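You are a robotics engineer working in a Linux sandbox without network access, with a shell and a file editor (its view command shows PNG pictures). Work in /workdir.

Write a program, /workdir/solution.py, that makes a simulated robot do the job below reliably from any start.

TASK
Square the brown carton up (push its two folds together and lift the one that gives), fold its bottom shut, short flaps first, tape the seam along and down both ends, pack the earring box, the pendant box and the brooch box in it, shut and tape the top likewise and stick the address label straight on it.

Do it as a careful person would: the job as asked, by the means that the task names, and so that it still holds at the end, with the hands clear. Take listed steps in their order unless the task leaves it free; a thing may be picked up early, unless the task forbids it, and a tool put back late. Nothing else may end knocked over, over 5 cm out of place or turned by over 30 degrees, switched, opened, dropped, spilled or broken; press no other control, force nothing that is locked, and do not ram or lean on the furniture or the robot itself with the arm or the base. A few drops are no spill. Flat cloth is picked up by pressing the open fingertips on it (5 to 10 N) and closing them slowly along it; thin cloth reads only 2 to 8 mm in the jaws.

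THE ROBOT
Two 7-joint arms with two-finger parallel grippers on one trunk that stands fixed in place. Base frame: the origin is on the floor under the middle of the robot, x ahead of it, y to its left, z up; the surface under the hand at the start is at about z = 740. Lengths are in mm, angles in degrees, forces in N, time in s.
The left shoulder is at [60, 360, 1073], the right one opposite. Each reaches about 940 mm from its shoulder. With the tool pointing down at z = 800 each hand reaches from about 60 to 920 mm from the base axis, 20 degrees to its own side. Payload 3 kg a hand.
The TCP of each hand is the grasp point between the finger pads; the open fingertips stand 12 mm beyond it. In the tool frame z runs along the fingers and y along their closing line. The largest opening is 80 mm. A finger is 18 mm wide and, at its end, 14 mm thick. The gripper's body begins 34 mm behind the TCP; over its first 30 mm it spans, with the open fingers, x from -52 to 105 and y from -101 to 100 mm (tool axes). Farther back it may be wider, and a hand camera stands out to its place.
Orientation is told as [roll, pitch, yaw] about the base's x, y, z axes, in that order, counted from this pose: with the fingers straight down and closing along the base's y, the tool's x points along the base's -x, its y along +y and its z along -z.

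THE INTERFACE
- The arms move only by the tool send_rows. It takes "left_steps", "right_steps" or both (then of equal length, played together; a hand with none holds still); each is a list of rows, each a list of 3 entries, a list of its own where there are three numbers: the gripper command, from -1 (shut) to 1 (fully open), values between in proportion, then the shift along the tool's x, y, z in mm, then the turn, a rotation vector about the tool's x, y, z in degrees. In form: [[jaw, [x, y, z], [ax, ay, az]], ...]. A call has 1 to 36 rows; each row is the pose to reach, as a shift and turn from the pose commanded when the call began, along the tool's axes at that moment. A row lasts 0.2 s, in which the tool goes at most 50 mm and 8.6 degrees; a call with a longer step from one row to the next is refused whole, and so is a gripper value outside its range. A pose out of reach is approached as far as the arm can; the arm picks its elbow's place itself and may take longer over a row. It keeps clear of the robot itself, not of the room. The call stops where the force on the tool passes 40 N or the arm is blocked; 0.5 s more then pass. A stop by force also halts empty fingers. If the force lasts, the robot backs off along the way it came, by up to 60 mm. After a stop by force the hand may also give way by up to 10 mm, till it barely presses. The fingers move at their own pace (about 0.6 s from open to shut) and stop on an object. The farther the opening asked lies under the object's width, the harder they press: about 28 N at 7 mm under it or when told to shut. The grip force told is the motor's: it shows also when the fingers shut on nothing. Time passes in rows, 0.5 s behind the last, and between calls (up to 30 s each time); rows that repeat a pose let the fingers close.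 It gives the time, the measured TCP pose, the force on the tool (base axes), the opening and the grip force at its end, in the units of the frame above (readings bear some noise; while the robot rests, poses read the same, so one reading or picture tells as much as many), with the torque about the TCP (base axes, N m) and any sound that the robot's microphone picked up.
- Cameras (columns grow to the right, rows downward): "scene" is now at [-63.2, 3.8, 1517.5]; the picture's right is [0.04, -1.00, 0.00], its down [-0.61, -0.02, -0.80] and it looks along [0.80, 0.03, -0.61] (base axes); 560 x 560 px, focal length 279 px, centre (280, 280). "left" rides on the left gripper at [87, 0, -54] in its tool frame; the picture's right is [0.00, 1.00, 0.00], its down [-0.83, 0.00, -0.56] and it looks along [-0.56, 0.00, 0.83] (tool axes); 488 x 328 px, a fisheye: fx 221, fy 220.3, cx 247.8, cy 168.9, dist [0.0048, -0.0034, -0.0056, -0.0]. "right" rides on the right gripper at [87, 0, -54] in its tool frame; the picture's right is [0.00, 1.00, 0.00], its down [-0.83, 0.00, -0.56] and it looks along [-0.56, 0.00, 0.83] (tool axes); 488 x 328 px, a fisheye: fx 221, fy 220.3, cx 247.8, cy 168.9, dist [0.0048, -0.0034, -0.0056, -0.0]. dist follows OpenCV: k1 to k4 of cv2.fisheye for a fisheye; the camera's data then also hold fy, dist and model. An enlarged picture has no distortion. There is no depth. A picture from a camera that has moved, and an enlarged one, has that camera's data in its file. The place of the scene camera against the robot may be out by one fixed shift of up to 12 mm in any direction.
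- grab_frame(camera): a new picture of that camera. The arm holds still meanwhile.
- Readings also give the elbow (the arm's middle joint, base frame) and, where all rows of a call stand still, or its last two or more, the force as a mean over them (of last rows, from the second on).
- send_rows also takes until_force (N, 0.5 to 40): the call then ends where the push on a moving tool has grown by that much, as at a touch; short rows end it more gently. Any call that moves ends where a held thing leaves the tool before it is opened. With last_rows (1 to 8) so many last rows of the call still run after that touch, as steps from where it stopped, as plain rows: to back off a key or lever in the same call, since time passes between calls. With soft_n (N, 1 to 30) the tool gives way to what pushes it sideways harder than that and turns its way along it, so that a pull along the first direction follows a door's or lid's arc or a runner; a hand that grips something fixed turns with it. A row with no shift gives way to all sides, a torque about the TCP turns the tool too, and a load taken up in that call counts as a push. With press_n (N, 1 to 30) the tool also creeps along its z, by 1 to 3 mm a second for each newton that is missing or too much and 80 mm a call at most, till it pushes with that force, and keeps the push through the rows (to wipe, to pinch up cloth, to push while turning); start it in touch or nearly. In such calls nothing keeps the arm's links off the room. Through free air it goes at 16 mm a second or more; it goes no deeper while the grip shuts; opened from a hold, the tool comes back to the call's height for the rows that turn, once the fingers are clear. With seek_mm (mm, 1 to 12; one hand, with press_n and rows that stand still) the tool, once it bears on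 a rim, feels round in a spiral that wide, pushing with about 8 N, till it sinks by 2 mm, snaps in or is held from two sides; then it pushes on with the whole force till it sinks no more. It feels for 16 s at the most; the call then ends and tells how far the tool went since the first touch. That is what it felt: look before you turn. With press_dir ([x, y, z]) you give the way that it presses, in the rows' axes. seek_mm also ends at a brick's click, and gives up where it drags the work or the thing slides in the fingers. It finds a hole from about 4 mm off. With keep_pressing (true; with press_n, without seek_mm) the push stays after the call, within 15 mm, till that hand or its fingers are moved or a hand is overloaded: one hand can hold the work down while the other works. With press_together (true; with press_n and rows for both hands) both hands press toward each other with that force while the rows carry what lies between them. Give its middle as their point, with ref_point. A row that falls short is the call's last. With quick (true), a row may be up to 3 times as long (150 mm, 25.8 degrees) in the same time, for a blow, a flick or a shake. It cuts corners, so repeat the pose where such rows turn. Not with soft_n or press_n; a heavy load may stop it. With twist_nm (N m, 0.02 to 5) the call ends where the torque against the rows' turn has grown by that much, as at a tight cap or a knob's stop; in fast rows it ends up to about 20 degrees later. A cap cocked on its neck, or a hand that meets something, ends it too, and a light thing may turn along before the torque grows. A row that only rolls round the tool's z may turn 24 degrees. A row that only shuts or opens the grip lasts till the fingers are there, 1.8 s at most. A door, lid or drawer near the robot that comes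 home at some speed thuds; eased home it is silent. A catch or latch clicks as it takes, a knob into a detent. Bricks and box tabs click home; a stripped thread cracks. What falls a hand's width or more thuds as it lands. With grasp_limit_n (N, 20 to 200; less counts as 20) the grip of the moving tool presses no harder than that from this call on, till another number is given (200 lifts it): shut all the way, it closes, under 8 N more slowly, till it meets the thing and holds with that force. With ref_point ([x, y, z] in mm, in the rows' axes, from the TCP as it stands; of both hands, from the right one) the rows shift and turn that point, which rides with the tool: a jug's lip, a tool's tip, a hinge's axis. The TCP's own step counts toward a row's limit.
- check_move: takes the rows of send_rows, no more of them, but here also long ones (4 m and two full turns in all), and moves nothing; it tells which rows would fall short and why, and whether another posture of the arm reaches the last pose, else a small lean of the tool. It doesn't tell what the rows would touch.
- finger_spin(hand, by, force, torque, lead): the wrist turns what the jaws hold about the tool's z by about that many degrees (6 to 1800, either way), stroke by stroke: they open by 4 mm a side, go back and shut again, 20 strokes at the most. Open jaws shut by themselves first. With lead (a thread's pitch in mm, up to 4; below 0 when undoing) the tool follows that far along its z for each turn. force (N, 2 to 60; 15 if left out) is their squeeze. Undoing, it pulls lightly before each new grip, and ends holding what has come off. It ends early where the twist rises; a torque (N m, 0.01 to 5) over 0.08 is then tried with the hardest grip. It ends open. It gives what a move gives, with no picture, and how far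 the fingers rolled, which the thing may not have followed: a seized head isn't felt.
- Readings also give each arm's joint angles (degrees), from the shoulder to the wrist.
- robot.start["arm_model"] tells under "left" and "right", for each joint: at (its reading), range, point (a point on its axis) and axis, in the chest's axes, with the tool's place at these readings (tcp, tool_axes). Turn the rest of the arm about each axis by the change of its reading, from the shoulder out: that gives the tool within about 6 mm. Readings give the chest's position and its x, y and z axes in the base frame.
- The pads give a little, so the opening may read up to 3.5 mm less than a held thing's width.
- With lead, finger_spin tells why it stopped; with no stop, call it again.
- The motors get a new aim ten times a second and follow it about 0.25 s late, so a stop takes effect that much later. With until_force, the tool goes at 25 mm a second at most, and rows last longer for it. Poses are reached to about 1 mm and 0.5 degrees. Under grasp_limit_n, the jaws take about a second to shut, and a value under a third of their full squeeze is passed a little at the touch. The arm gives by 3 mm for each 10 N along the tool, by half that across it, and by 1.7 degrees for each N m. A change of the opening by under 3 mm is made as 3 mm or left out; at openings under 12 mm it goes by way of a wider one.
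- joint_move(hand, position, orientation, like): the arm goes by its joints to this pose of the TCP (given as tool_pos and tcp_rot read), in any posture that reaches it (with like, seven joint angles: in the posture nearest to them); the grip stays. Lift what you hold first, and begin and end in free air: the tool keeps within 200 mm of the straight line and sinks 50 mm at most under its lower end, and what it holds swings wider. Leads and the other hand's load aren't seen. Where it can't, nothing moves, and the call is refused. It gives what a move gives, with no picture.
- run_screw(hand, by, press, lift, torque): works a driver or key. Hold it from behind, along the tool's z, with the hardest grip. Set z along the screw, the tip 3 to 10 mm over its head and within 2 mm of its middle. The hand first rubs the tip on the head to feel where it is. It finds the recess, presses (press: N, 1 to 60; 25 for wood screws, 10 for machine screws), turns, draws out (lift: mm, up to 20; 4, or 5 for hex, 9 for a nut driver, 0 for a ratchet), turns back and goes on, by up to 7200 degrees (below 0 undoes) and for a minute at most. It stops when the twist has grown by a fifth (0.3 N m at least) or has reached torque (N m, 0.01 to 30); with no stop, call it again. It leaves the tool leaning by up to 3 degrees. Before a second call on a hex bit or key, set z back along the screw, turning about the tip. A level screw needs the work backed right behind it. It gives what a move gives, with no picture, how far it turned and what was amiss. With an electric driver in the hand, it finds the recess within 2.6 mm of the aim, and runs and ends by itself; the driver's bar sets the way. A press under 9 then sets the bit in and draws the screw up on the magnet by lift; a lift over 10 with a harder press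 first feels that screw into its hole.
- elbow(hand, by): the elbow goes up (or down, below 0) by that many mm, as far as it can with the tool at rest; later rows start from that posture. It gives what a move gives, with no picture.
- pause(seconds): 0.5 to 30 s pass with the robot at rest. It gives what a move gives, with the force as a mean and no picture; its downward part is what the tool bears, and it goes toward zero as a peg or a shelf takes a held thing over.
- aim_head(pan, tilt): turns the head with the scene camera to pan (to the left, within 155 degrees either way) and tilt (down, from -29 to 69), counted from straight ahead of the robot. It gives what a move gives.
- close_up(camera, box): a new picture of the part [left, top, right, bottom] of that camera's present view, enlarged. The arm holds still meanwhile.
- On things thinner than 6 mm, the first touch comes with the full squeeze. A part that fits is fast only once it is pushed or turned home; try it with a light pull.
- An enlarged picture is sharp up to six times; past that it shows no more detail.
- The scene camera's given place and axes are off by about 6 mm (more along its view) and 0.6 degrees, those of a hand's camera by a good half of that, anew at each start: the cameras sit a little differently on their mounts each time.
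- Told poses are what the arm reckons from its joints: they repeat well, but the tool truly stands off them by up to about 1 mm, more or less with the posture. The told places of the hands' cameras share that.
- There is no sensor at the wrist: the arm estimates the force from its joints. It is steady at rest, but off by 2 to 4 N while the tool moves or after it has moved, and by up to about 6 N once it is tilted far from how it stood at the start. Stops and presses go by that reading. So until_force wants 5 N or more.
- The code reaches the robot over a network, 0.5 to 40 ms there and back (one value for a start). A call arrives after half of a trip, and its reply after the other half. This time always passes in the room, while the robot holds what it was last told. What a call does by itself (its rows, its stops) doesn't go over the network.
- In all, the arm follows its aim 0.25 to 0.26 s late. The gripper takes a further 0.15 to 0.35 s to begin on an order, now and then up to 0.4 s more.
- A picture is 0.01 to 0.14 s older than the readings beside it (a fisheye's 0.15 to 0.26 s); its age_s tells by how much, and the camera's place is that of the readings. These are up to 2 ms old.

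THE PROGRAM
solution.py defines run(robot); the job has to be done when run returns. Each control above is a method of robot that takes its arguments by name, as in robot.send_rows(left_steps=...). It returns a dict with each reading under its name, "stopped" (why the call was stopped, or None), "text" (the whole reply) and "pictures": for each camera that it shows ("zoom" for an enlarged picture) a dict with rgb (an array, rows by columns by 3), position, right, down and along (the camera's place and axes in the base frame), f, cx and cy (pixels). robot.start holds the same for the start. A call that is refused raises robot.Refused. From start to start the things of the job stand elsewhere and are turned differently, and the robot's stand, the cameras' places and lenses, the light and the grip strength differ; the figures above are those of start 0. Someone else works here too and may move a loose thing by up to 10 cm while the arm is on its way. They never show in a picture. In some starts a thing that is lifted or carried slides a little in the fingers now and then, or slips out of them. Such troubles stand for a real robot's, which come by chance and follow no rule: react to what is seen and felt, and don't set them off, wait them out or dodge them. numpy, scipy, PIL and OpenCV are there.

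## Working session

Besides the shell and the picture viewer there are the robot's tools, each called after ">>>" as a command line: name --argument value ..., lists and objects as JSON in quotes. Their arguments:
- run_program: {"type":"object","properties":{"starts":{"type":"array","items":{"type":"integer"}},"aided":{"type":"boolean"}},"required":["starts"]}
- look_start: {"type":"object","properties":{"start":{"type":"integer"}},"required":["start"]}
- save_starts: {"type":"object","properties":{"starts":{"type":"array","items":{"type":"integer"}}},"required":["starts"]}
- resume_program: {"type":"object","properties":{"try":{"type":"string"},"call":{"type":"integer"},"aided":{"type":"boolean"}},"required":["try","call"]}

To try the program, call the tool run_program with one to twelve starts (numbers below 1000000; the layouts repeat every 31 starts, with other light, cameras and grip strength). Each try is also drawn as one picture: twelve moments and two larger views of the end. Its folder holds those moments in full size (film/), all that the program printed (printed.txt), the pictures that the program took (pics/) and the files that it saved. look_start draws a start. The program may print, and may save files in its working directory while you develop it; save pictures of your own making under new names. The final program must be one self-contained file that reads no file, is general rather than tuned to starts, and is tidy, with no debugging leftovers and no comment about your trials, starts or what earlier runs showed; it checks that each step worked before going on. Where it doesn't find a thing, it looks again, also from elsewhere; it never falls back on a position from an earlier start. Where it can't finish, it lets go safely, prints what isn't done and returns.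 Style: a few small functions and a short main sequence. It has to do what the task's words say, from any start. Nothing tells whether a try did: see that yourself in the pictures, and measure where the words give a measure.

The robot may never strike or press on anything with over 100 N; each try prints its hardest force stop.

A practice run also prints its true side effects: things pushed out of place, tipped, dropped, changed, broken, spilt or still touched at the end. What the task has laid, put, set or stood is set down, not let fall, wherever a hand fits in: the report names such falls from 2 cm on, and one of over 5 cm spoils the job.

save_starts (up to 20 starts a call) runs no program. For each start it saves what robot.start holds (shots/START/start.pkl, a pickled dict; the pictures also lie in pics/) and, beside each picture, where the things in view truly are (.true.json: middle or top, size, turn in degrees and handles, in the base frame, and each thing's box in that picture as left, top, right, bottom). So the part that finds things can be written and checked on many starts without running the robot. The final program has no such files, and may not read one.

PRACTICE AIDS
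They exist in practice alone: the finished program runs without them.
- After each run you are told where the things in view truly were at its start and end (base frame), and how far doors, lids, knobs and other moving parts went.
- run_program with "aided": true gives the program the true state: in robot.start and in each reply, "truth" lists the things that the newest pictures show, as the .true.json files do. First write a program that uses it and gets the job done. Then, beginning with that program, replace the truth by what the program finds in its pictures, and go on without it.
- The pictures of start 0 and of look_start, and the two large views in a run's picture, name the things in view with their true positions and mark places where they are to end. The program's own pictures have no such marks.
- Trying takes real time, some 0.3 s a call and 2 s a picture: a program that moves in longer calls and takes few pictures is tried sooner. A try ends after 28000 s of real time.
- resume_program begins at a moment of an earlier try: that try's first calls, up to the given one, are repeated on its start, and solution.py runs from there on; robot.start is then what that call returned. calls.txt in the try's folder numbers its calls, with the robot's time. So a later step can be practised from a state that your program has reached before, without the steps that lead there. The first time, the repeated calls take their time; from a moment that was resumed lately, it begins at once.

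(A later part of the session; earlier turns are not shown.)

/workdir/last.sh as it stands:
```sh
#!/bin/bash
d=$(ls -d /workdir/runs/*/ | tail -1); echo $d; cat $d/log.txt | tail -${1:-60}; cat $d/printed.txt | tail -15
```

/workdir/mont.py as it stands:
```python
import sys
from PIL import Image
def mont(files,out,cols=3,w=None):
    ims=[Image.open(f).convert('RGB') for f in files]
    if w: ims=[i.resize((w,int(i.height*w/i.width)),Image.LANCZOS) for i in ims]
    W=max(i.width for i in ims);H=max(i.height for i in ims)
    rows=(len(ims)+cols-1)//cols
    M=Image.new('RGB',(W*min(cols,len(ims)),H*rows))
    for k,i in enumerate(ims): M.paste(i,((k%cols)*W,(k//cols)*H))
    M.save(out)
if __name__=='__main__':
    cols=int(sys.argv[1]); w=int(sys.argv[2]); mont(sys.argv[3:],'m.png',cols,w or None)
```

```bash
cd /workdir; ./last.sh 80 | cut -c1-220; d=$(ls -d runs/*/ | tail -1); python mont.py 3 400 $d/pics/*zoom.png $(ls $d/film/* | tail -1); tail -1 $d/calls.txt
```

```text
/workdir/runs/023_start21/
145 l [646.2 -44.2 877.8] F [ 0.6 -1.2  1.9] r [ 638.2 -280.9  877.2] F [-0.1  1.4  3.9] Lb=137 Lw=89 Rb=141 Rw=89 [([566, -158, 866], -92.0, 90)]
155 l [645.7 -38.4 877.3] F [-0.3 -3.3  3.2] r [ 637.7 -286.5  877.2] F [1.  2.2 3.4] Lb=147 Lw=89 Rb=150 Rw=89 [([565, -158, 866], -92.0, 90)]
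168 l [646.1 -30.6 878. ] F [-0.7 -3.   0.3] r [ 637.5 -294.2  878.4] F [-0.2  3.6  3.9] Lb=160 Lw=89 Rb=163 Rw=89 [([565, -158, 866], -92.0, 90)]
150 l [645.6 -41.  875.8] F [-0.2 -0.8  2.6] r [ 637.6 -284.4  875.3] F [0.9 1.3 2.6] Lb=145 Lw=89 Rb=148 Rw=89 [([565, -159, 866], -92.0, 90)]
130 l [645.8 -51.8 877.2] F [-0.7  0.2  0. ] r [ 638.4 -273.9  877. ] F [0.6 2.2 1.6] Lb=127 Lw=89 Rb=130 Rw=89 [([565, -159, 866], -92.0, 90)]
110 l [645.2 -55.6 888.3] F [-0.9  0.  -0.9] r [ 638.2 -269.5  888.1] F [ 0.  -0.5  1.2] Lb=109 Lw=89 Rb=111 Rw=89 [([565, -159, 866], -92.0, 90)]
90 l [645.2 -54.2 899.5] F [-0.1  0.2 -2.1] r [ 638.1 -270.9  899.6] F [ 1.4 -0.4 -0.8] Lb=92 Lw=89 Rb=93 Rw=89 [([565, -159, 866], -92.0, 90)]
70 l [645.9 -49.9 910.4] F [-1.  -0.1 -1.3] r [ 638.7 -275.6  910.4] F [ 1.2 -0.5  0.1] Lb=84 Lw=89 Rb=86 Rw=89 [([565, -159, 866], -92.0, 90)]
free l [647.1   9.8 970.6] F [ 0.1  1.4 -0.8] r [ 637.  -314.7 1021.3] F [ 0.  -0.5  1. ] Lb=84 Lw=89 Rb=86 Rw=89 [([565, -159, 866], -92.0, 90)]
pinch l [597.3  89.7 970.9] F [ 1.4  0.5 -0.5] r [ 565.6 -159.6  979.8] F [1.5 0.3 1.1] Lb=84 Lw=89 Rb=86 Rw=89 [([565, -159, 866], -92.0, 90)]
turned l [597.2  89.7 970.9] F [0.8 1.  0. ] r [ 634.8 -257.3  980.1] F [-0.9 -1.8  2.4] Lb=84 Lw=87 Rb=86 Rw=87 [([633, -258, 867], 0.0, 90)]
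 l [597.4  89.7 970.8] F [ 0.6  1.6 -0.2] r [ 634.7 -257.3 1030.3] F [-0.4 -0.8  0.7] Lb=84 Lw=87 Rb=86 Rw=87 [([634, -257, 866], 0.0, 90)]
 l [664.4, -43.6, 930.5] [-47.7, 0.2, 0.4] F [0.6, 0.4, 0.1] T [-0.29, -0.32, -0.09] w 70.4 0.0 q [1, 38, 31, 99, 46, 33, -12]
 r [665.1, -316.6, 930.6] [-47.9, -0.2, 179.9] F [-0.5, -0.2, 1.6] T [-0.15, -0.08, -0.15] w 70.0 0.1 q [-44, 32, 41, 111, 33, 55, -208]
0 l [664.4 -59.5 936.7] F [ 0.4  1.5 -2.5] r [ 664.9 -300.4  936.3] F [ 0.6 -1.6  1. ] Lb=84 Lw=87 Rb=86 Rw=87 [([633, -257, 867], 0.0, 90)]
15 l [665.9 -69.9 935.9] F [ 0.6  8.  -1.2] r [ 664.8 -290.1  936.8] F [ 0.6 -7.5  1. ] Bb=12 Fb=11 Lb=84 Lw=88 Rb=86 Rw=88 [([633, -257, 868], -2.0, 90)]
30 l [666.  -81.6 932. ] F [-0.9 10.  -0.5] r [ 665.7 -278.9  933.3] F [ 1.5 -9.7  1.2] Bb=29 Fb=22 Lb=85 Lw=88 Rb=86 Rw=88 [([634, -252, 867], -2.0, 90)]
45 l [666.2 -91.8 926.6] F [-0.7 11.9  0.4] r [ 665.5 -268.8  926.6] F [ -0.2 -12.3   2.1] Bb=41 Fb=40 Lb=87 Lw=88 Rb=87 Rw=88 [([633, -255, 866], -3.0, 90)]
60 l [666.7 -99.6 921.3] F [-0.2 11.1  3.5] r [ 666.1 -262.   921.1] F [  0.6 -10.4   4.6] Bb=55 Fb=53 Lb=88 Lw=88 Rb=88 Rw=88 [([634, -255, 866], -2.0, 90)]
75 l [ 666.4 -105.9  913. ] F [-0.6  7.9  5.1] r [ 665.7 -254.9  912.5] F [ 0.6 -7.9  7. ] Bb=71 Fb=71 Lb=89 Lw=88 Rb=89 Rw=88 [([633, -254, 866], -2.0, 90)]
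90 l [ 665.9 -111.1  903.2] F [1.9 3.2 6.3] r [ 665.2 -248.7  902.8] F [ 0.5 -2.7  7.2] Bb=86 Fb=87 Lb=89 Lw=88 Rb=89 Rw=88 [([633, -255, 866], -2.0, 90)]
98 l [ 665.6 -112.7  899.8] F [1.3 4.2 9.6] r [ 665.1 -247.9  900.2] F [-1.  -3.8 13.7] Bb=90 Fb=90 Lb=90 Lw=88 Rb=90 Rw=88 [([633, -255, 866], -2.0, 90)]
left off l [664.2 -90.4 930.9] F [ 0.2  0.4 -0.8] r [ 665.  -246.8  899.9] F [ 0.9 -0.9 15.3] Bb=45 Bt=2 Fb=90 Lb=90 Lw=88 Rb=90 Rw=88 [([633, -254, 866], -2.0, 90)]
 l [ 554.5 -166.3  999.4] F [-1.3  0.  -0.6] r [ 665.  -246.8  899.9] F [ 0.6 -0.3 15.2] Bb=45 Bt=2 Fb=90 Lb=90 Lw=88 Rb=90 Rw=88 [([633, -254, 866], -2.0, 90)]
45 l [ 554.2 -166.1  974.9] F [-1.5 -0.8  1.2] r [ 665.  -246.7  899.9] F [ 0.  -0.8 15.2] Bb=48 Bt=2 Fb=90 Lb=90 Lw=88 Rb=90 Rw=88 [([633, -254, 866], -2.0, 90)]
30 l [ 554.7 -171.8  959.8] F [-2.6  0.1  2.5] r [ 665.  -246.7  900. ] F [ 0.3 -0.6 15.2] Bb=62 Bt=2 Fb=90 Lb=90 Lw=88 Rb=90 Rw=88 [([633, -254, 866], -2.0, 90)]
15 l [ 554.6 -177.3  946.1] F [-1.5 -0.6  3.3] r [ 665.  -246.7  900. ] F [ 0.1 -0.8 15.2] Bb=75 Bt=2 Fb=90 Lb=90 Lw=88 Rb=90 Rw=88 [([633, -254, 866], -2.0, 90)]
0 l [ 554.5 -180.1  931.4] F [-1.4  0.8  2.7] r [ 665.  -246.9  900. ] F [-0.1 -1.  15.1] Bb=89 Bt=2 Fb=90 Lb=90 Lw=88 Rb=90 Rw=88 [([633, -254, 866], -2.0, 90)]
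-6 l [ 554.4 -180.4  930.5] F [-2.6  2.4 10.3] r [ 664.9 -247.3  900. ] F [ 0.5 -1.8 14.6] Bb=90 Bt=1 Fb=90 Lb=90 Lw=88 Rb=90 Rw=88 [([633, -254, 866], -2.0, 90)]
-10 l [ 554.4 -180.9  930.5] F [-3.3  1.7 16.5] r [ 665.  -247.7  899.9] F [ 0.2 -2.8 14.4] Bb=90 Fb=90 Lb=90 Lw=88 Rb=90 Rw=88 [([633, -255, 866], -2.0, 90)]
off l [ 554.4 -182.1  930.4] F [-5.4  1.  16.8] r [ 664.7 -286.   933.8] F [ 0.2 -0.3  0.3] Bb=90 Fb=90 Lb=90 Lw=88 Rb=90 Rw=88 [([633, -256, 866], -2.0, 90)]
Traceback (most recent call last):
  File "solution.py", line 144, in run
    g=b.truth('right')['red tape gun']; print(g)
      ~~~~~~~~~~~~~~~~^^^^^^^^^^^^^^^^
KeyError: 'red tape gun'
160 222.6 s grab_frame
```

View /workdir/m.png

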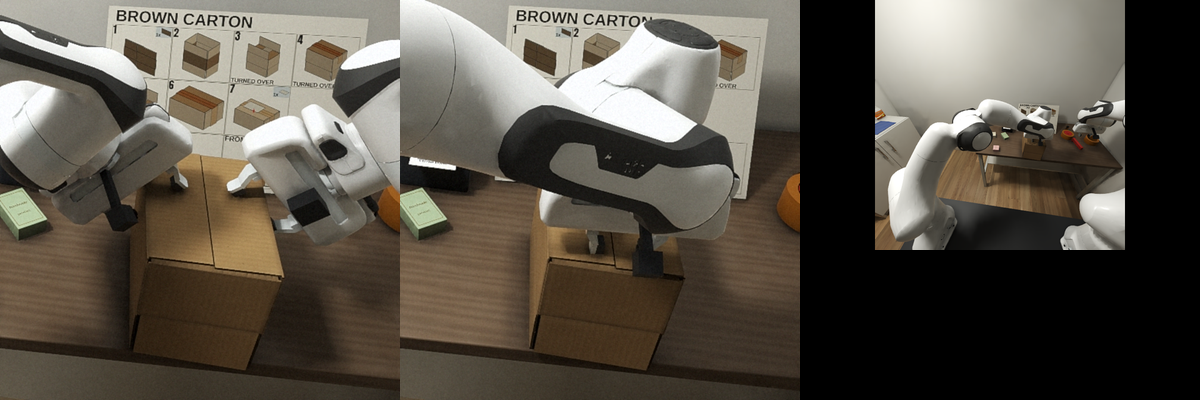

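```bash
cd /workdir && ls && ls dev runs && cat dev/base.py
```

```text
all.png
dev
last.sh
log.txt
m.png
m1.png
mk.sh
mont.py
pics
runs
shots
solution.py
start0
summ.py
dev:
base.py
e1.py
e10.py
e11.py
e12.py
e2.py
e3.py
e4.py
e5.py
e6.py
e7.py
e8.py
e9.py
flaps.py
k1.py
kin.py
log.txt
tools.py

runs:
003_start0
004_start0
005_start7
006_start7
007_start21
008_start21
009_start21
010_start21
011_start21
012_start21
013_start21
014_start21
015_start21
016_start0
017_start0
018_start21
019_start21
020_start21
021_start21
022_start21
023_start21
import numpy as np, cv2
from scipy.spatial.transform import Rotation as Rot
R0 = np.diag([-1., 1., -1.])
A = lambda *v: np.array(v, float)
def unit(v): v = np.asarray(v, float); return v / np.linalg.norm(v)
def rot(axis, deg): return Rot.from_rotvec(unit(axis) * np.radians(deg)).as_matrix()
def rpy2R(r): return Rot.from_euler('xyz', r, degrees=True).as_matrix() @ R0
def R2rpy(R): return Rot.from_matrix(R @ R0).as_euler('xyz', degrees=True)
def frame(z, x=None, y=None):
    z = unit(z)
    if x is not None:
        x = unit(np.asarray(x, float) - np.dot(x, z) * z); y = np.cross(z, x)
    else:
        y = unit(np.asarray(y, float) - np.dot(y, z) * z); x = np.cross(y, z)
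    return np.column_stack([x, y, z])
class Bot:
    def __init__(s, robot):
        s.robot = robot; s.r = dict(robot.start); s.jaw = {}; s.cmd = {}
        if 'left_tool_pos' not in s.r: s.take(robot.pause(seconds=0.5))
        for h in ('left', 'right'):
            s.jaw[h] = -1 if s.r[h + '_gripper_force'] > 5 else min(1, s.r[h + '_grip_width'] / 40 - 1)
            s.cmd[h] = s.pose(h)
    def take(s, r): s.r.update(r); return r
    def pose(s, h): return A(*s.r[h + '_tool_pos']), rpy2R(s.r[h + '_tcp_rot'])
    def force(s, h): return A(*s.r[h + '_contact_force'])
    def rows(s, paths, **kw):
        """paths: hand -> list of (p, R, jaw)"""
        n = max(len(v) for v in paths.values())
        for h in paths: paths[h] = list(paths[h]) + [paths[h][-1]] * (n - len(paths[h]))
        for i in range(0, n, 36):
            a = {}
            for h, path in paths.items():
                p0, Q0 = s.cmd[h]
                a[h + '_steps'] = [[float(j), (Q0.T @ (p - p0)).tolist(), Rot.from_matrix(Q0.T @ Q).as_rotvec(degrees=True).tolist()] for p, Q, j in path[i:i + 36]]
            r = s.take(s.robot.send_rows(**a, **kw))
            if 'out of reach' in r['text'] and not r['stopped']: r['stopped'] = [l for l in r['text'].split('\n') if 'out of reach' in l][0][-90:]
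            for h, path in paths.items():
                p, Q, j = path[i:i + 36][-1]; s.jaw[h] = j
                far = np.linalg.norm(s.pose(h)[0] - p) > 6 + np.linalg.norm(s.force(h)) * 0.7
                if far and not r['stopped']: print('FAR', h, s.pose(h)[0] - p, [l for l in r['text'].split('\n') if ': [' not in l][1:])
                s.cmd[h] = s.pose(h) if (r['stopped'] or 'press_n' in kw) else (p, Q)
            if r['stopped']: print('STOP', r['stopped'][:90]); break
        return r
    def line(s, h, p=None, R=None, jaw=None, v=40, w=8, n=1, start=None):
        p0, Q0 = start[:2] if start else s.cmd[h]
        p = p0 if p is None else np.asarray(p, float); R = Q0 if R is None else R
        jaw = s.jaw[h] if jaw is None else jaw
        rv = Rot.from_matrix(Q0.T @ R).as_rotvec()
        n = max(n, int(np.ceil(max(np.linalg.norm(p - p0) / v, np.degrees(np.linalg.norm(rv)) / w))))
        return [(p0 + (p - p0) * k / n, Q0 @ Rot.from_rotvec(rv * k / n).as_matrix(), jaw) for k in range(1, n + 1)]
    def go(s, h, p=None, R=None, jaw=None, v=40, w=8, n=1, **kw):
        return s.rows({h: s.line(h, p, R, jaw, v, w, n)}, **kw)
    def go2(s, l, r, v=40, w=8, n=1, **kw):
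        n = max(n, len(s.line('left', *l, v=v, w=w)), len(s.line('right', *r, v=v, w=w)))
        return s.rows({'left': s.line('left', *l, v=v, w=w, n=n), 'right': s.line('right', *r, v=v, w=w, n=n)}, **kw)
    def jm(s, h, p, R, like=None):
        a = dict(hand=h, position=[float(x) for x in p], orientation=[float(x) for x in R2rpy(R)])
        if like is not None: a['like'] = [float(x) for x in like]
        r = s.take(s.robot.joint_move(**a)); s.cmd[h] = (np.asarray(p, float), R) if not r['stopped'] else s.pose(h); return r
    def show(s, tag=''):
        for h in ('left', 'right'):
            print(tag, h[0], s.r[h + '_tool_pos'], s.r[h + '_tcp_rot'], 'F', s.r[h + '_contact_force'], 'T', s.r[h + '_ft_torque'], 'w', s.r[h + '_grip_width'], s.r[h + '_gripper_force'], 'q', [int(x) for x in s.r[h + '_joint angles']])
    def truth(s, cam='scene'):
        r = s.robot.grab_frame(camera=cam); T = r['truth']
        T = T['things'] if isinstance(T, dict) else T
        return {t['name']: t for t in T}
    def zoom(s, cam, P, half, pic=None):
        pic = pic or s.robot.grab_frame(camera=cam)['pictures'][cam]
        u, v = project(pic, np.asarray(P, float)); H, W = pic['rgb'].shape[:2]
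        hx, hy = half, half * H / W
        u = min(max(u, hx), W - hx); v = min(max(v, hy), H - hy)
        return s.robot.close_up(camera=cam, box=[int(u - hx), int(v - hy), int(u + hx), int(v + hy)])['pictures']['zoom']
def project(pic, P):
    d = np.asarray(P, float) - pic['position']
    x, y, z = d @ np.asarray(pic['right']), d @ np.asarray(pic['down']), d @ np.asarray(pic['along'])
    if pic.get('model') == 'fisheye':
        r = np.hypot(x, y) + 1e-9; t = np.arctan2(r, z); k = pic['dist']
        td = t * (1 + k[0] * t**2 + k[1] * t**4 + k[2] * t**6 + k[3] * t**8)
        return np.stack([pic['cx'] + pic['f'] * td * x / r, pic['cy'] + pic['fy'] * td * y / r], -1)
    return np.stack([pic['cx'] + pic['f'] * x / z, pic['cy'] + pic.get('fy', pic['f']) * y / z], -1)
CAM = A(87, 0, -54)
def look_pose(target, dirn, dist, xhint):
    """tool pose with camera looking along dirn at target"""
    C = frame(dirn, x=xhint); R = C @ rot([0, 1, 0], 34.3)
    return np.asarray(target, float) - unit(dirn) * dist - R @ CAM, R
_LOG = open('log.txt', 'a')
def print(*a, **k):
    _LOG.write(' '.join(str(x) for x in a) + '\n'); _LOG.flush()
np.set_printoptions(precision=1, suppress=True)
SH = {'bottom': 'b', 'top': 't', 'left': 'L', 'right': 'R', 'front': 'F', 'back': 'B', 'flap': '', 'wall': 'w', 'brown': '', 'carton': ''}
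def ang(b, tag='', cam='scene'):
    T = b.truth(cam)
    print(tag, 't', round(b.r['t']), ' '.join(sorted(''.join(SH.get(w, w) for w in n.split()) + '=%d' % t['now'] for n, t in T.items() if 'now' in t)), [([int(x) for x in T[n].get('centre', T[n].get('top'))], T[n]['yaw'], T[n].get('tilt')) for n in ('brown carton', 'brown carton inside') if n in T])
    return T
def sf(b, tag=''):
    print(tag, *[f"{h[0]} {A(*b.r[h + '_tool_pos'])} F {b.force(h)}" for h in ('left', 'right')], angs(b) if 'truth' in b.r else '')
sin = lambda d: np.sin(np.radians(d)); cos = lambda d: np.cos(np.radians(d))
Z = A(0, 0, 1)
def tr(b):
    T = b.r['truth']; T = T['things'] if isinstance(T, dict) else T
    return {t['name']: t for t in T}
def angs(b):
    T = tr(b)
    return ' '.join(sorted(''.join(SH.get(w, w) for w in n.split()) + '=%d' % t['now'] for n, t in T.items() if 'now' in t and (abs(t['now']) > 1.5) and 'back wall' not in n)) + ' ' + str([([int(x) for x in T[n].get('centre', T[n].get('top'))], T[n]['yaw'], T[n].get('tilt')) for n in ('brown carton',) if n in T])
```

```bash
cd /workdir && cat dev/flaps.py dev/e12.py && cat mk.sh last.sh mont.py
```

```text
def fold_pose(hinge,D,cam,beta,r,tilt=45,w=64,finger=1):
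    z=D*sin(tilt)-Z*cos(tilt); U=D*cos(tilt)+Z*sin(tilt); n=Z*sin(beta)-D*cos(beta)
    M=hinge+r*(D*sin(beta)+Z*cos(beta))+n*(3.5+6.75*abs(U@n))
    return M-finger*U*(w/2+6.75)-z*12,frame(z,x=cam),w/40-1
def gunpose(roller,T,tilt,gu=-182):
    u=-Z*cos(tilt)-T*sin(tilt); a=np.cross(Z,T)
    w=np.cross(a,u)
    R=frame(-a,x=-u); return roller+u*gu+w*36,R
def run(robot):
    b=Bot(robot)
    b.truth()
    H=917; O=A(642.5,-162.5,H); X=A(cos(-92),sin(-92),0); Y=np.cross(Z,X)
    def short(s,beta): return fold_pose(O+X*110*s-Z*3.9,-X*s,-Y,beta,38,tilt=min(45,(190-beta)*.7))
    for be in (145,155,168,150,130,110,90,70):
        b.go2(short(-1,be),short(1,be),v=5,w=4); sf(b,be)
    l,r=short(-1,70),short(1,70)
    b.go2((l[0]-X*60+Z*60,),(r[0]+X*40+Z*110,)); sf(b,'free')
    R=frame(-Z,x=-X); p=O-Y*76.75+Z*66
    b.go('left',b.cmd['left'][0]+A(-50,80,0))
    b.go('right',p+Z*50,R,0.1); b.go('right',p,v=15); b.go('right',jaw=-1,n=4); sf(b,'pinch')
    O2=A(635,-180,H); P=[]
    for k in np.linspace(0,1,21)[1:]:
        Q=rot(Z,92*k); P.append((O+(O2-O)*k+Q@(p-O)+Z*min(1,k*10,(1-k)*10)*2,Q@R,-1))
    b.rows({'right':P}); sf(b,'turned'); b.go('right',jaw=0,n=4); b.go('right',b.cmd['right'][0]+Z*50); sf(b); 
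    O=O2; X=A(1,0,0); Y=A(0,1,0)
    def lg(s,beta): return fold_pose(O+Y*75*s+X*30,-Y*s,-X*s,beta,45,tilt=48,w=70)
    b.go('right',b.cmd['right'][0]-Y*80,rot(Z,90)@b.cmd['right'][1])
    l,r=lg(1,-20),lg(-1,-20)
    b.go2((l[0]+Y*30+Z*50,)+l[1:],(r[0]-Y*30+Z*50,)+r[1:]); b.go2(l,r,v=20); b.show()
    for be in (0,15,30,45,60,75,90,98): b.go2(lg(1,be),lg(-1,be),v=6); sf(b,be)
    b.zoom('scene',O,70)
    for be in (75,55,35): b.go('left',*lg(1,be),v=10)
    sf(b,'left off')
    RV=frame(-Z,x=-X); hp=O-X*80+Z*15.5
    b.go('left',b.cmd['left'][0]+Z*40+Y*20-X*110); b.go('left',hp+Y*14+Z*70,RV,0); sf(b)
    for y,z in ((14,45),(8,30),(3,15),(0,0),(0,-6),(0,-10)): b.go('left',hp+Y*y+Z*z,v=8); sf(b,z)
    b.go('right',b.cmd['right'][0]+Z*40-Y*40,v=15); sf(b,'off')
    b.go('right',A(650,-450,1000),rot(Z,90)@R0); b.go('right',A(650,-560,950),R0,0.3)
    b.zoom('scene',O,70)
    g=b.truth('right')['red tape gun']; print(g)
    u=A(cos(g['yaw']),sin(g['yaw']),0); w=np.cross(Z,u)
    hp=A(*g['handles'][0])+u*53; R=frame(-Z,x=-u)
    b.go('right',hp+Z*40,R); b.go('right',hp,v=10)
    b.go('right',jaw=-1,n=5); b.go('right',hp+Z*30,v=8);b.go('right',hp+Z*250,v=25); b.truth(); sf(b)
    b.go('right',*gunpose(O+X*150-Y*150+Z*50,-X,0)); b.show()
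#!/bin/bash
cat /workdir/dev/base.py "$@" > /workdir/solution.py
#!/bin/bash
d=$(ls -d /workdir/runs/*/ | tail -1); echo $d; cat $d/log.txt | tail -${1:-60}; cat $d/printed.txt | tail -15
import sys
from PIL import Image
def mont(files,out,cols=3,w=None):
    ims=[Image.open(f).convert('RGB') for f in files]
    if w: ims=[i.resize((w,int(i.height*w/i.width)),Image.LANCZOS) for i in ims]
    W=max(i.width for i in ims);H=max(i.height for i in ims)
    rows=(len(ims)+cols-1)//cols
    M=Image.new('RGB',(W*min(cols,len(ims)),H*rows))
    for k,i in enumerate(ims): M.paste(i,((k%cols)*W,(k//cols)*H))
    M.save(out)
if __name__=='__main__':
    cols=int(sys.argv[1]); w=int(sys.argv[2]); mont(sys.argv[3:],'m.png',cols,w or None)
```

```bash
cd /workdir && cat dev/e3.py dev/e4.py dev/e8.py dev/e9.py dev/e7.py; cat dev/tools.py; cat dev/kin.py
```

```text
def run(robot):
    b=Bot(robot)
    C=A(643,-160,740); X=A(cos(-92),sin(-92),0); Y=np.cross(Z,X)
    RL=frame(-Z,x=X)
    RR=frame(-Z,x=X)
    pl=C-X*(110+9+3)+Z*13.5
    pr=C+X*(260+9+6)+Z*14
    b.go2((pl+Z*150,RL),(pr+Z*150,RR))
    b.go2((pl+A(0,0,30),RL),(pr+Z*30,RR)); b.go2((pl,RL),(pr,RR),v=10); b.show()
    pl=C-X*(110+9); pl[2]=753.5;pr=C+X*(260+9); pr[2]=754
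    b.truth()
    b.go2((pl+X*13,),(pr-X*13,),v=4); sf(b,'sq')
    for th in [4,8,12,16,22,28,34,40,46,52,58,64,70,76]:
        s=np.interp(th,[0,8,20,40,80],[13,13,7,3,2])
        t=np.clip(th-20,0,42)
        Q=rot(Y,-t)@RL
        c=pl+RL@A(9,0,12)+Z*t/45*7
        b.go2((c-Q@A(9,0,12)+X*s,Q),(pr-X*(s+150*(1-cos(th))-3.5*sin(th))+Z*150*(sin(th)-.035),),v=8); sf(b,th)
    b.zoom('scene',C+X*75,70)
    p=b.cmd['right'][0]
    for k in range(6):
        b.go('right',b.cmd['right'][0]+X*8-Z*2,n=2);sf(b,'rel')
    b.take(robot.pause(seconds=10));sf(b,'wait')
def run(robot):
    b=Bot(robot)
    b.truth()
    C=A(643,-162,740); X=A(cos(-92),sin(-92),0); Y=np.cross(Z,X)
    def left(th,s):
        t=np.clip(th-22,20,52); Q=frame(X*sin(t)-Z*cos(t),x=X)
        h=18*sin(t)+2+np.clip(th-70,0,20)*.3
        return C+X*(-110-3.5/sin(th)+max(h-3.5,0)*cos(th)/sin(th)*0+s)+Z*h-Q@A(9,0,12),Q
    w=36
    def right(th,press,shift=0):
        c=C+X*(110+150*cos(th)+shift)+Z*(3.5+150*sin(th))
        t=min(50,(180-th)/2); z=-X*sin(t)-Z*cos(t); Q=frame(z,x=-Y)
        depth=(w/2)/np.tan(np.radians(max(th,80)/2))-3.5/sin(max(th,80)/2)
        return c+z*(depth-12)-press*(X*cos(th)+Z*sin(th)),Q,w/40-1
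    p,Q,j=right(25,0)
    b.go('right',b.cmd['right'][0]+Z*80); b.go('right',p+A(0,-25,60),Q,j); b.go('right',p+X*15,Q,v=15)
    b.go('left',*left(25,0),v=10); b.show()
    for th in (30,40,50,60,70,80):
        b.go2(left(th,2),right(th,np.interp(th,[60,80],[0,3])),v=8,w=4); sf(b,th)
    b.zoom('scene',C+Z*60,70)
    b.go('right',*right(82,6),v=3); sf(b,'press')
    b.go('left',b.cmd['left'][0]-X*30+Z*30,v=10); b.go('left',b.cmd['left'][0]-X*150+Z*150); sf(b,'left off')
    for th in (90,100,110,120,135,150,160,170,175):
        b.go('right',*right(th,np.interp(th,[90,130,170],[6,2,0])),v=8,w=4); sf(b,th)
    b.zoom('scene',C+Z*60,70)
    for th in (150,130,110,100,90,80,70,60):
        b.go('right',*right(th,-1),v=12,w=4); sf(b,th)
    b.go('right',b.cmd['right'][0]+X*50+Z*50,v=10); sf(b)
    b.take(robot.pause(seconds=10));sf(b,'wait')
def run(robot):
    b=Bot(robot)
    b.truth()
    C=A(642,-163,743.5); X=A(cos(-92),sin(-92),0); Y=np.cross(Z,X)
    w=16; j=w/40-1; e=A(0,w/2+13.5,12)
    RL=frame(X,x=-Y); RR=frame(-X,x=-Y)
    def sq(th,over):
        d=X*cos(th)+Z*sin(th); n=X*sin(th)-Z*cos(th)
        return (C-X*110+d*97-n*3.5+X*over-RL@e,RL,j),(C+X*110+d*143+n*3.5-X*over-RR@e,RR,j)
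    l,r=sq(61,-40)
    b.go2((l[0]+Z*80,)+l[1:],(r[0]+Z*80,)+r[1:]); b.go2(l,r,v=25); b.show()
    b.go2(*sq(61,-5),v=15); b.go2(*sq(61,1),v=3); sf(b,61)
    for th in (68,75,82,90): b.go2(*sq(th,2),v=6); sf(b,th)
    b.go2(*sq(90,8),v=3); sf(b,'sq'); b.show()
    b.zoom('scene',C+Z*60,70)
    l,r=sq(90,8); O=C+Z*75
    def held(ang,c):
        Q=rot(X,-ang); return [(c+Q@(p-O),Q@R,jj) for p,R,jj in (l,r)]
    b.go2(*held(0,O+Z*85),v=15); sf(b,'up')
    P=[held(a,O+Z*85) for a in np.linspace(0,90,16)[1:]]
    b.rows({'left':[p[0] for p in P],'right':[p[1] for p in P]}); sf(b,'rolled'); b.show()
    c=O.copy(); c[2]=868
    b.go2(*held(90,c),v=8); sf(b,'down'); b.zoom('scene',c,70); print(b.truth())
    (pl,_,_),(pr,_,_)=held(90,c)
    for k in (5,10,15,20,30,50):
        b.go2((pl-X*k,),(pr+X*k,),v=4); sf(b,k)
    b.zoom('scene',c,70); print(b.truth())
def run(robot):
    b=Bot(robot)
    b.truth()
    H=917; O=A(642.5,-162.5,H); X=A(cos(-92),sin(-92),0); Y=np.cross(Z,X)
    def short(s,beta): return fold_pose(O+X*110*s-Z*3.9,-X*s,-Y,beta,38)
    l,r=short(-1,-25),short(1,-25)
    b.go2((l[0]-X*40+Z*30,)+l[1:],(r[0]+X*40+Z*30,)+r[1:]); b.go2(l,r)
    for be in (0,20,40,60,80,95,110,125,135,100,80,60,45):
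        b.go2(short(-1,be),short(1,be),v=6); sf(b,be)
    l,r=short(-1,45),short(1,45)
    def near(beta,r=45,t=48): return fold_pose(O-Y*75-X*60,Y,-X,beta,r,tilt=t,w=72,finger=-1)
    RP=frame(-Y*sin(25)-Z*cos(25),x=-Y)
    def press(h): return O+Z*h-RP@A(-9,0,12)+Y*3,RP,1
    b.go2((l[0]-X*60+Z*60,),(r[0]+X*40+Z*90,)); sf(b,'free')
    n=near(-20)
    b.go2((n[0]-X*120-Y*60+Z*40,)+n[1:],press(110)); b.go2((n[0]-Y*40,),press(50)); b.go2(n,press(-3),v=8); sf(b,'press'); b.show()
    b.zoom('scene',O,70)
    for be in (0,15,30,45,55): b.go('left',*near(be),v=6); sf(b,be)
    b.zoom('scene',O,70)
    b.go('right',*press(20),v=10); sf(b); b.go('right',*press(110)); sf(b)
    for be in (70,80,93): b.go('left',*near(be),v=6); sf(b,be)
    def far(beta): return fold_pose(O+Y*75+X*60,-Y,X,beta,55,tilt=20,w=0,finger=1)
    p,R,j=far(-25)
    b.go('right',p+Z*80,R,j); b.go('right',p,v=20); b.show()
    for be in (0,20,40,60,75,85,92): b.go('right',*far(be),v=6,w=4); sf(b,be)
    b.zoom('scene',O,70)
    for t in (30,15,0): b.go('left',*near(93,t=t),w=5); sf(b,t)
    b.go('right',b.cmd['right'][0]+Z*40,v=15); b.go('right',b.cmd['right'][0]+X*150+Z*60); sf(b,'off')
    b.zoom('scene',O,70)
def gunpose(roller,T,tilt,gu=-182):
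    u=-Z*cos(tilt)-T*sin(tilt); a=np.cross(Z,T)
    w=np.cross(a,u)
    R=frame(-a,x=-u); return roller+u*gu+w*36,R
def rep(b,tag):
    T=tr(b); g=T.get('red tape gun',{})
    print(tag,A(*b.r['right_tool_pos']),b.r['right_tcp_rot'],'F',b.force('right'),'T',b.r['right_ft_torque'],'w',b.r['right_grip_width'],'| L',b.force('left'),g.get('handles'),g.get('foot_top_z'),[l for l in b.r['text'].split('\n') if 'ound' in l or 'heard' in l],[n for n in T if 'tape' in n and 'gun' not in n])
def run(robot):
    b=Bot(robot); b.truth()
    Tn=A(-1,0,0); RL=frame(-Z+A(0,-.5,0),x=A(0,1,0))
    b.go('left',A(725,-150,850),RL,jaw=1); b.go('left',A(725,-150,780)); b.go('left',A(725,-150,758),v=5)
    b.go('right',*gunpose(A(790,-290,775),Tn,20),v=15); rep(b,'above')
    for z in (766,763,760,757):
        b.go('right',*gunpose(A(790,-290,z),Tn,20),n=2); rep(b,z)
    b.zoom('left',A(760,-290,770),70)
    for x in (785,780,770,750,720,690,660):
        b.go('right',*gunpose(A(x,-290,758),Tn,20),v=5); rep(b,x)
    b.zoom('left',A(720,-290,770),90); b.zoom('scene',A(720,-290,770),45); b.truth()
    print(b.r['text'])
    for t in (0,-10,-20,-30,-35):
        b.go('right',*gunpose(A(660,-290,760),Tn,t),w=4); rep(b,t)
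    b.zoom('left',A(690,-290,770),70)
    for z in (765,770,780,790,810,830):
        b.go('right',*gunpose(A(660,-290,z),Tn,-35),v=4); rep(b,z)
        if z in (780,830): b.zoom('left',A(690,-290,770),90); b.truth()
    b.zoom('scene',A(720,-290,770),45)
import json, sys, glob, numpy as np, cv2
sys.path.insert(0,'/workdir/dev')
import builtins
from base import *
print=builtins.print
def load(f):
    p=json.load(open(f[:-4]+'.json'))
    for k in ('position','right','down','along'): p[k]=np.array(p[k])
    p['rgb']=cv2.imread(f)[:,:,::-1].copy(); return p
def rect(pic,o,ex,ey,W,H,s):
    u,v=np.meshgrid(np.arange(int(W*s))/s,np.arange(int(H*s))/s)
    P=np.asarray(o,float)+u[...,None]*np.asarray(ex,float)+v[...,None]*np.asarray(ey,float)
    m=project(pic,P).astype(np.float32)-0.5
    return cv2.remap(pic['rgb'],m[...,0],m[...,1],cv2.INTER_LINEAR)
def ray(pic,u,v):
    d=pic['along']+pic['right']*(u-pic['cx'])/pic['f']+pic['down']*(v-pic['cy'])/pic['f']; return d/np.linalg.norm(d)
def onz(pic,u,v,z):
    d=ray(pic,u,v); return pic['position']+d*(z-pic['position'][2])/d[2]
def tri(obs):
    M=np.zeros((3,3));b=np.zeros(3)
    for pic,u,v in obs:
        d=ray(pic,u,v);Q=np.eye(3)-np.outer(d,d);M+=Q;b+=Q@pic['position']
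    P=np.linalg.solve(M,b); return P,[np.round(project(pic,P)-[u,v],1).tolist() for pic,u,v in obs]
def save(f,im): cv2.imwrite(f,np.ascontiguousarray(im[:,:,::-1]))
import pickle, numpy as np
import builtins
from base import *
print=builtins.print
M=pickle.load(open('/workdir/shots/0/start.pkl','rb'))['arm_model']
CH=A(0,0,1073)
def _r(a,t):
    K=np.array([[0,-a[2],a[1]],[a[2],0,-a[0]],[-a[1],a[0],0]]); return np.eye(3)+np.sin(t)*K+(1-np.cos(t))*K@K
def fk(h,q,full=False):
    m=M[h]; R=np.eye(3); t=CH.copy(); P=[];Ax=[]
    for i in range(7):
        a=unit(m['axis'][i]); c=np.array(m['point'][i]); Q=_r(a,np.radians(q[i]-m['at'][i]))
        P.append(R@c+t); Ax.append(R@a); t=R@(c-Q@c)+t; R=R@Q
    p=R@np.array(m['tcp'])+t; T=R@np.array(m['tool_axes']).T
    return (p,T,np.array(P),np.array(Ax)) if full else (p,T)
def ik(h,p,R,q0,it=80,center=0.3):
    q=np.array(q0,float); rg=np.array(M[h]['range']); mid=rg.mean(1); half=(rg[:,1]-rg[:,0])/2
    for k in range(it):
        pp,T,P,Ax=fk(h,q,True)
        e=np.r_[(p-pp)/300,Rot.from_matrix(R@T.T).as_rotvec()]
        J=np.vstack([np.cross(Ax,pp-P).T/300,Ax.T])
        Ji=J.T@np.linalg.inv(J@J.T+1e-3*np.eye(6))
        g=-center*((q-mid)/half)**7*(k<it-10)
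        dq=Ji@e+(np.eye(7)-np.linalg.pinv(J)@J)@g
        dq*=min(1,0.3/ (np.abs(dq).max()+1e-9))
        q=np.clip(q+np.degrees(dq),rg[:,0],rg[:,1])
    pp,T=fk(h,q)
    return q,np.linalg.norm(pp-p)+300*np.linalg.norm(Rot.from_matrix(R@T.T).as_rotvec()),np.minimum(q-rg[:,0],rg[:,1]-q).min()
def sols(h,p,R,n=24,seed=0):
    rs=np.random.RandomState(seed); rg=np.array(M[h]['range']); out=[]
    for k in range(n):
        q0=rs.uniform(rg[:,0],rg[:,1])*A(.3,.5,.3,1,1,1,1)
        q,e,m=ik(h,p,R,q0)
        if e<2 and abs(q[0])<110 and abs(q[2])<110 and not any(np.abs(q-o[0]).max()<40 for o in out): out.append((q,m))
    return sorted(out,key=lambda o:-o[1])
def track(h,path,q0):
    q=q0;worst=999;err=0;Q=[]
    for i,(p,R) in enumerate(path):
        q,e,m=ik(h,p,R,q,it=80 if i==0 else 30); worst=min(worst,m);err=max(err,e);Q.append(q)
    return np.array(Q),err,worst
if __name__=='__main__':
    print(fk('right',[-9, 11, 12, 135, 94, 76, 71]),rpy2R([-79.4, 51.7, 179.9]))
```

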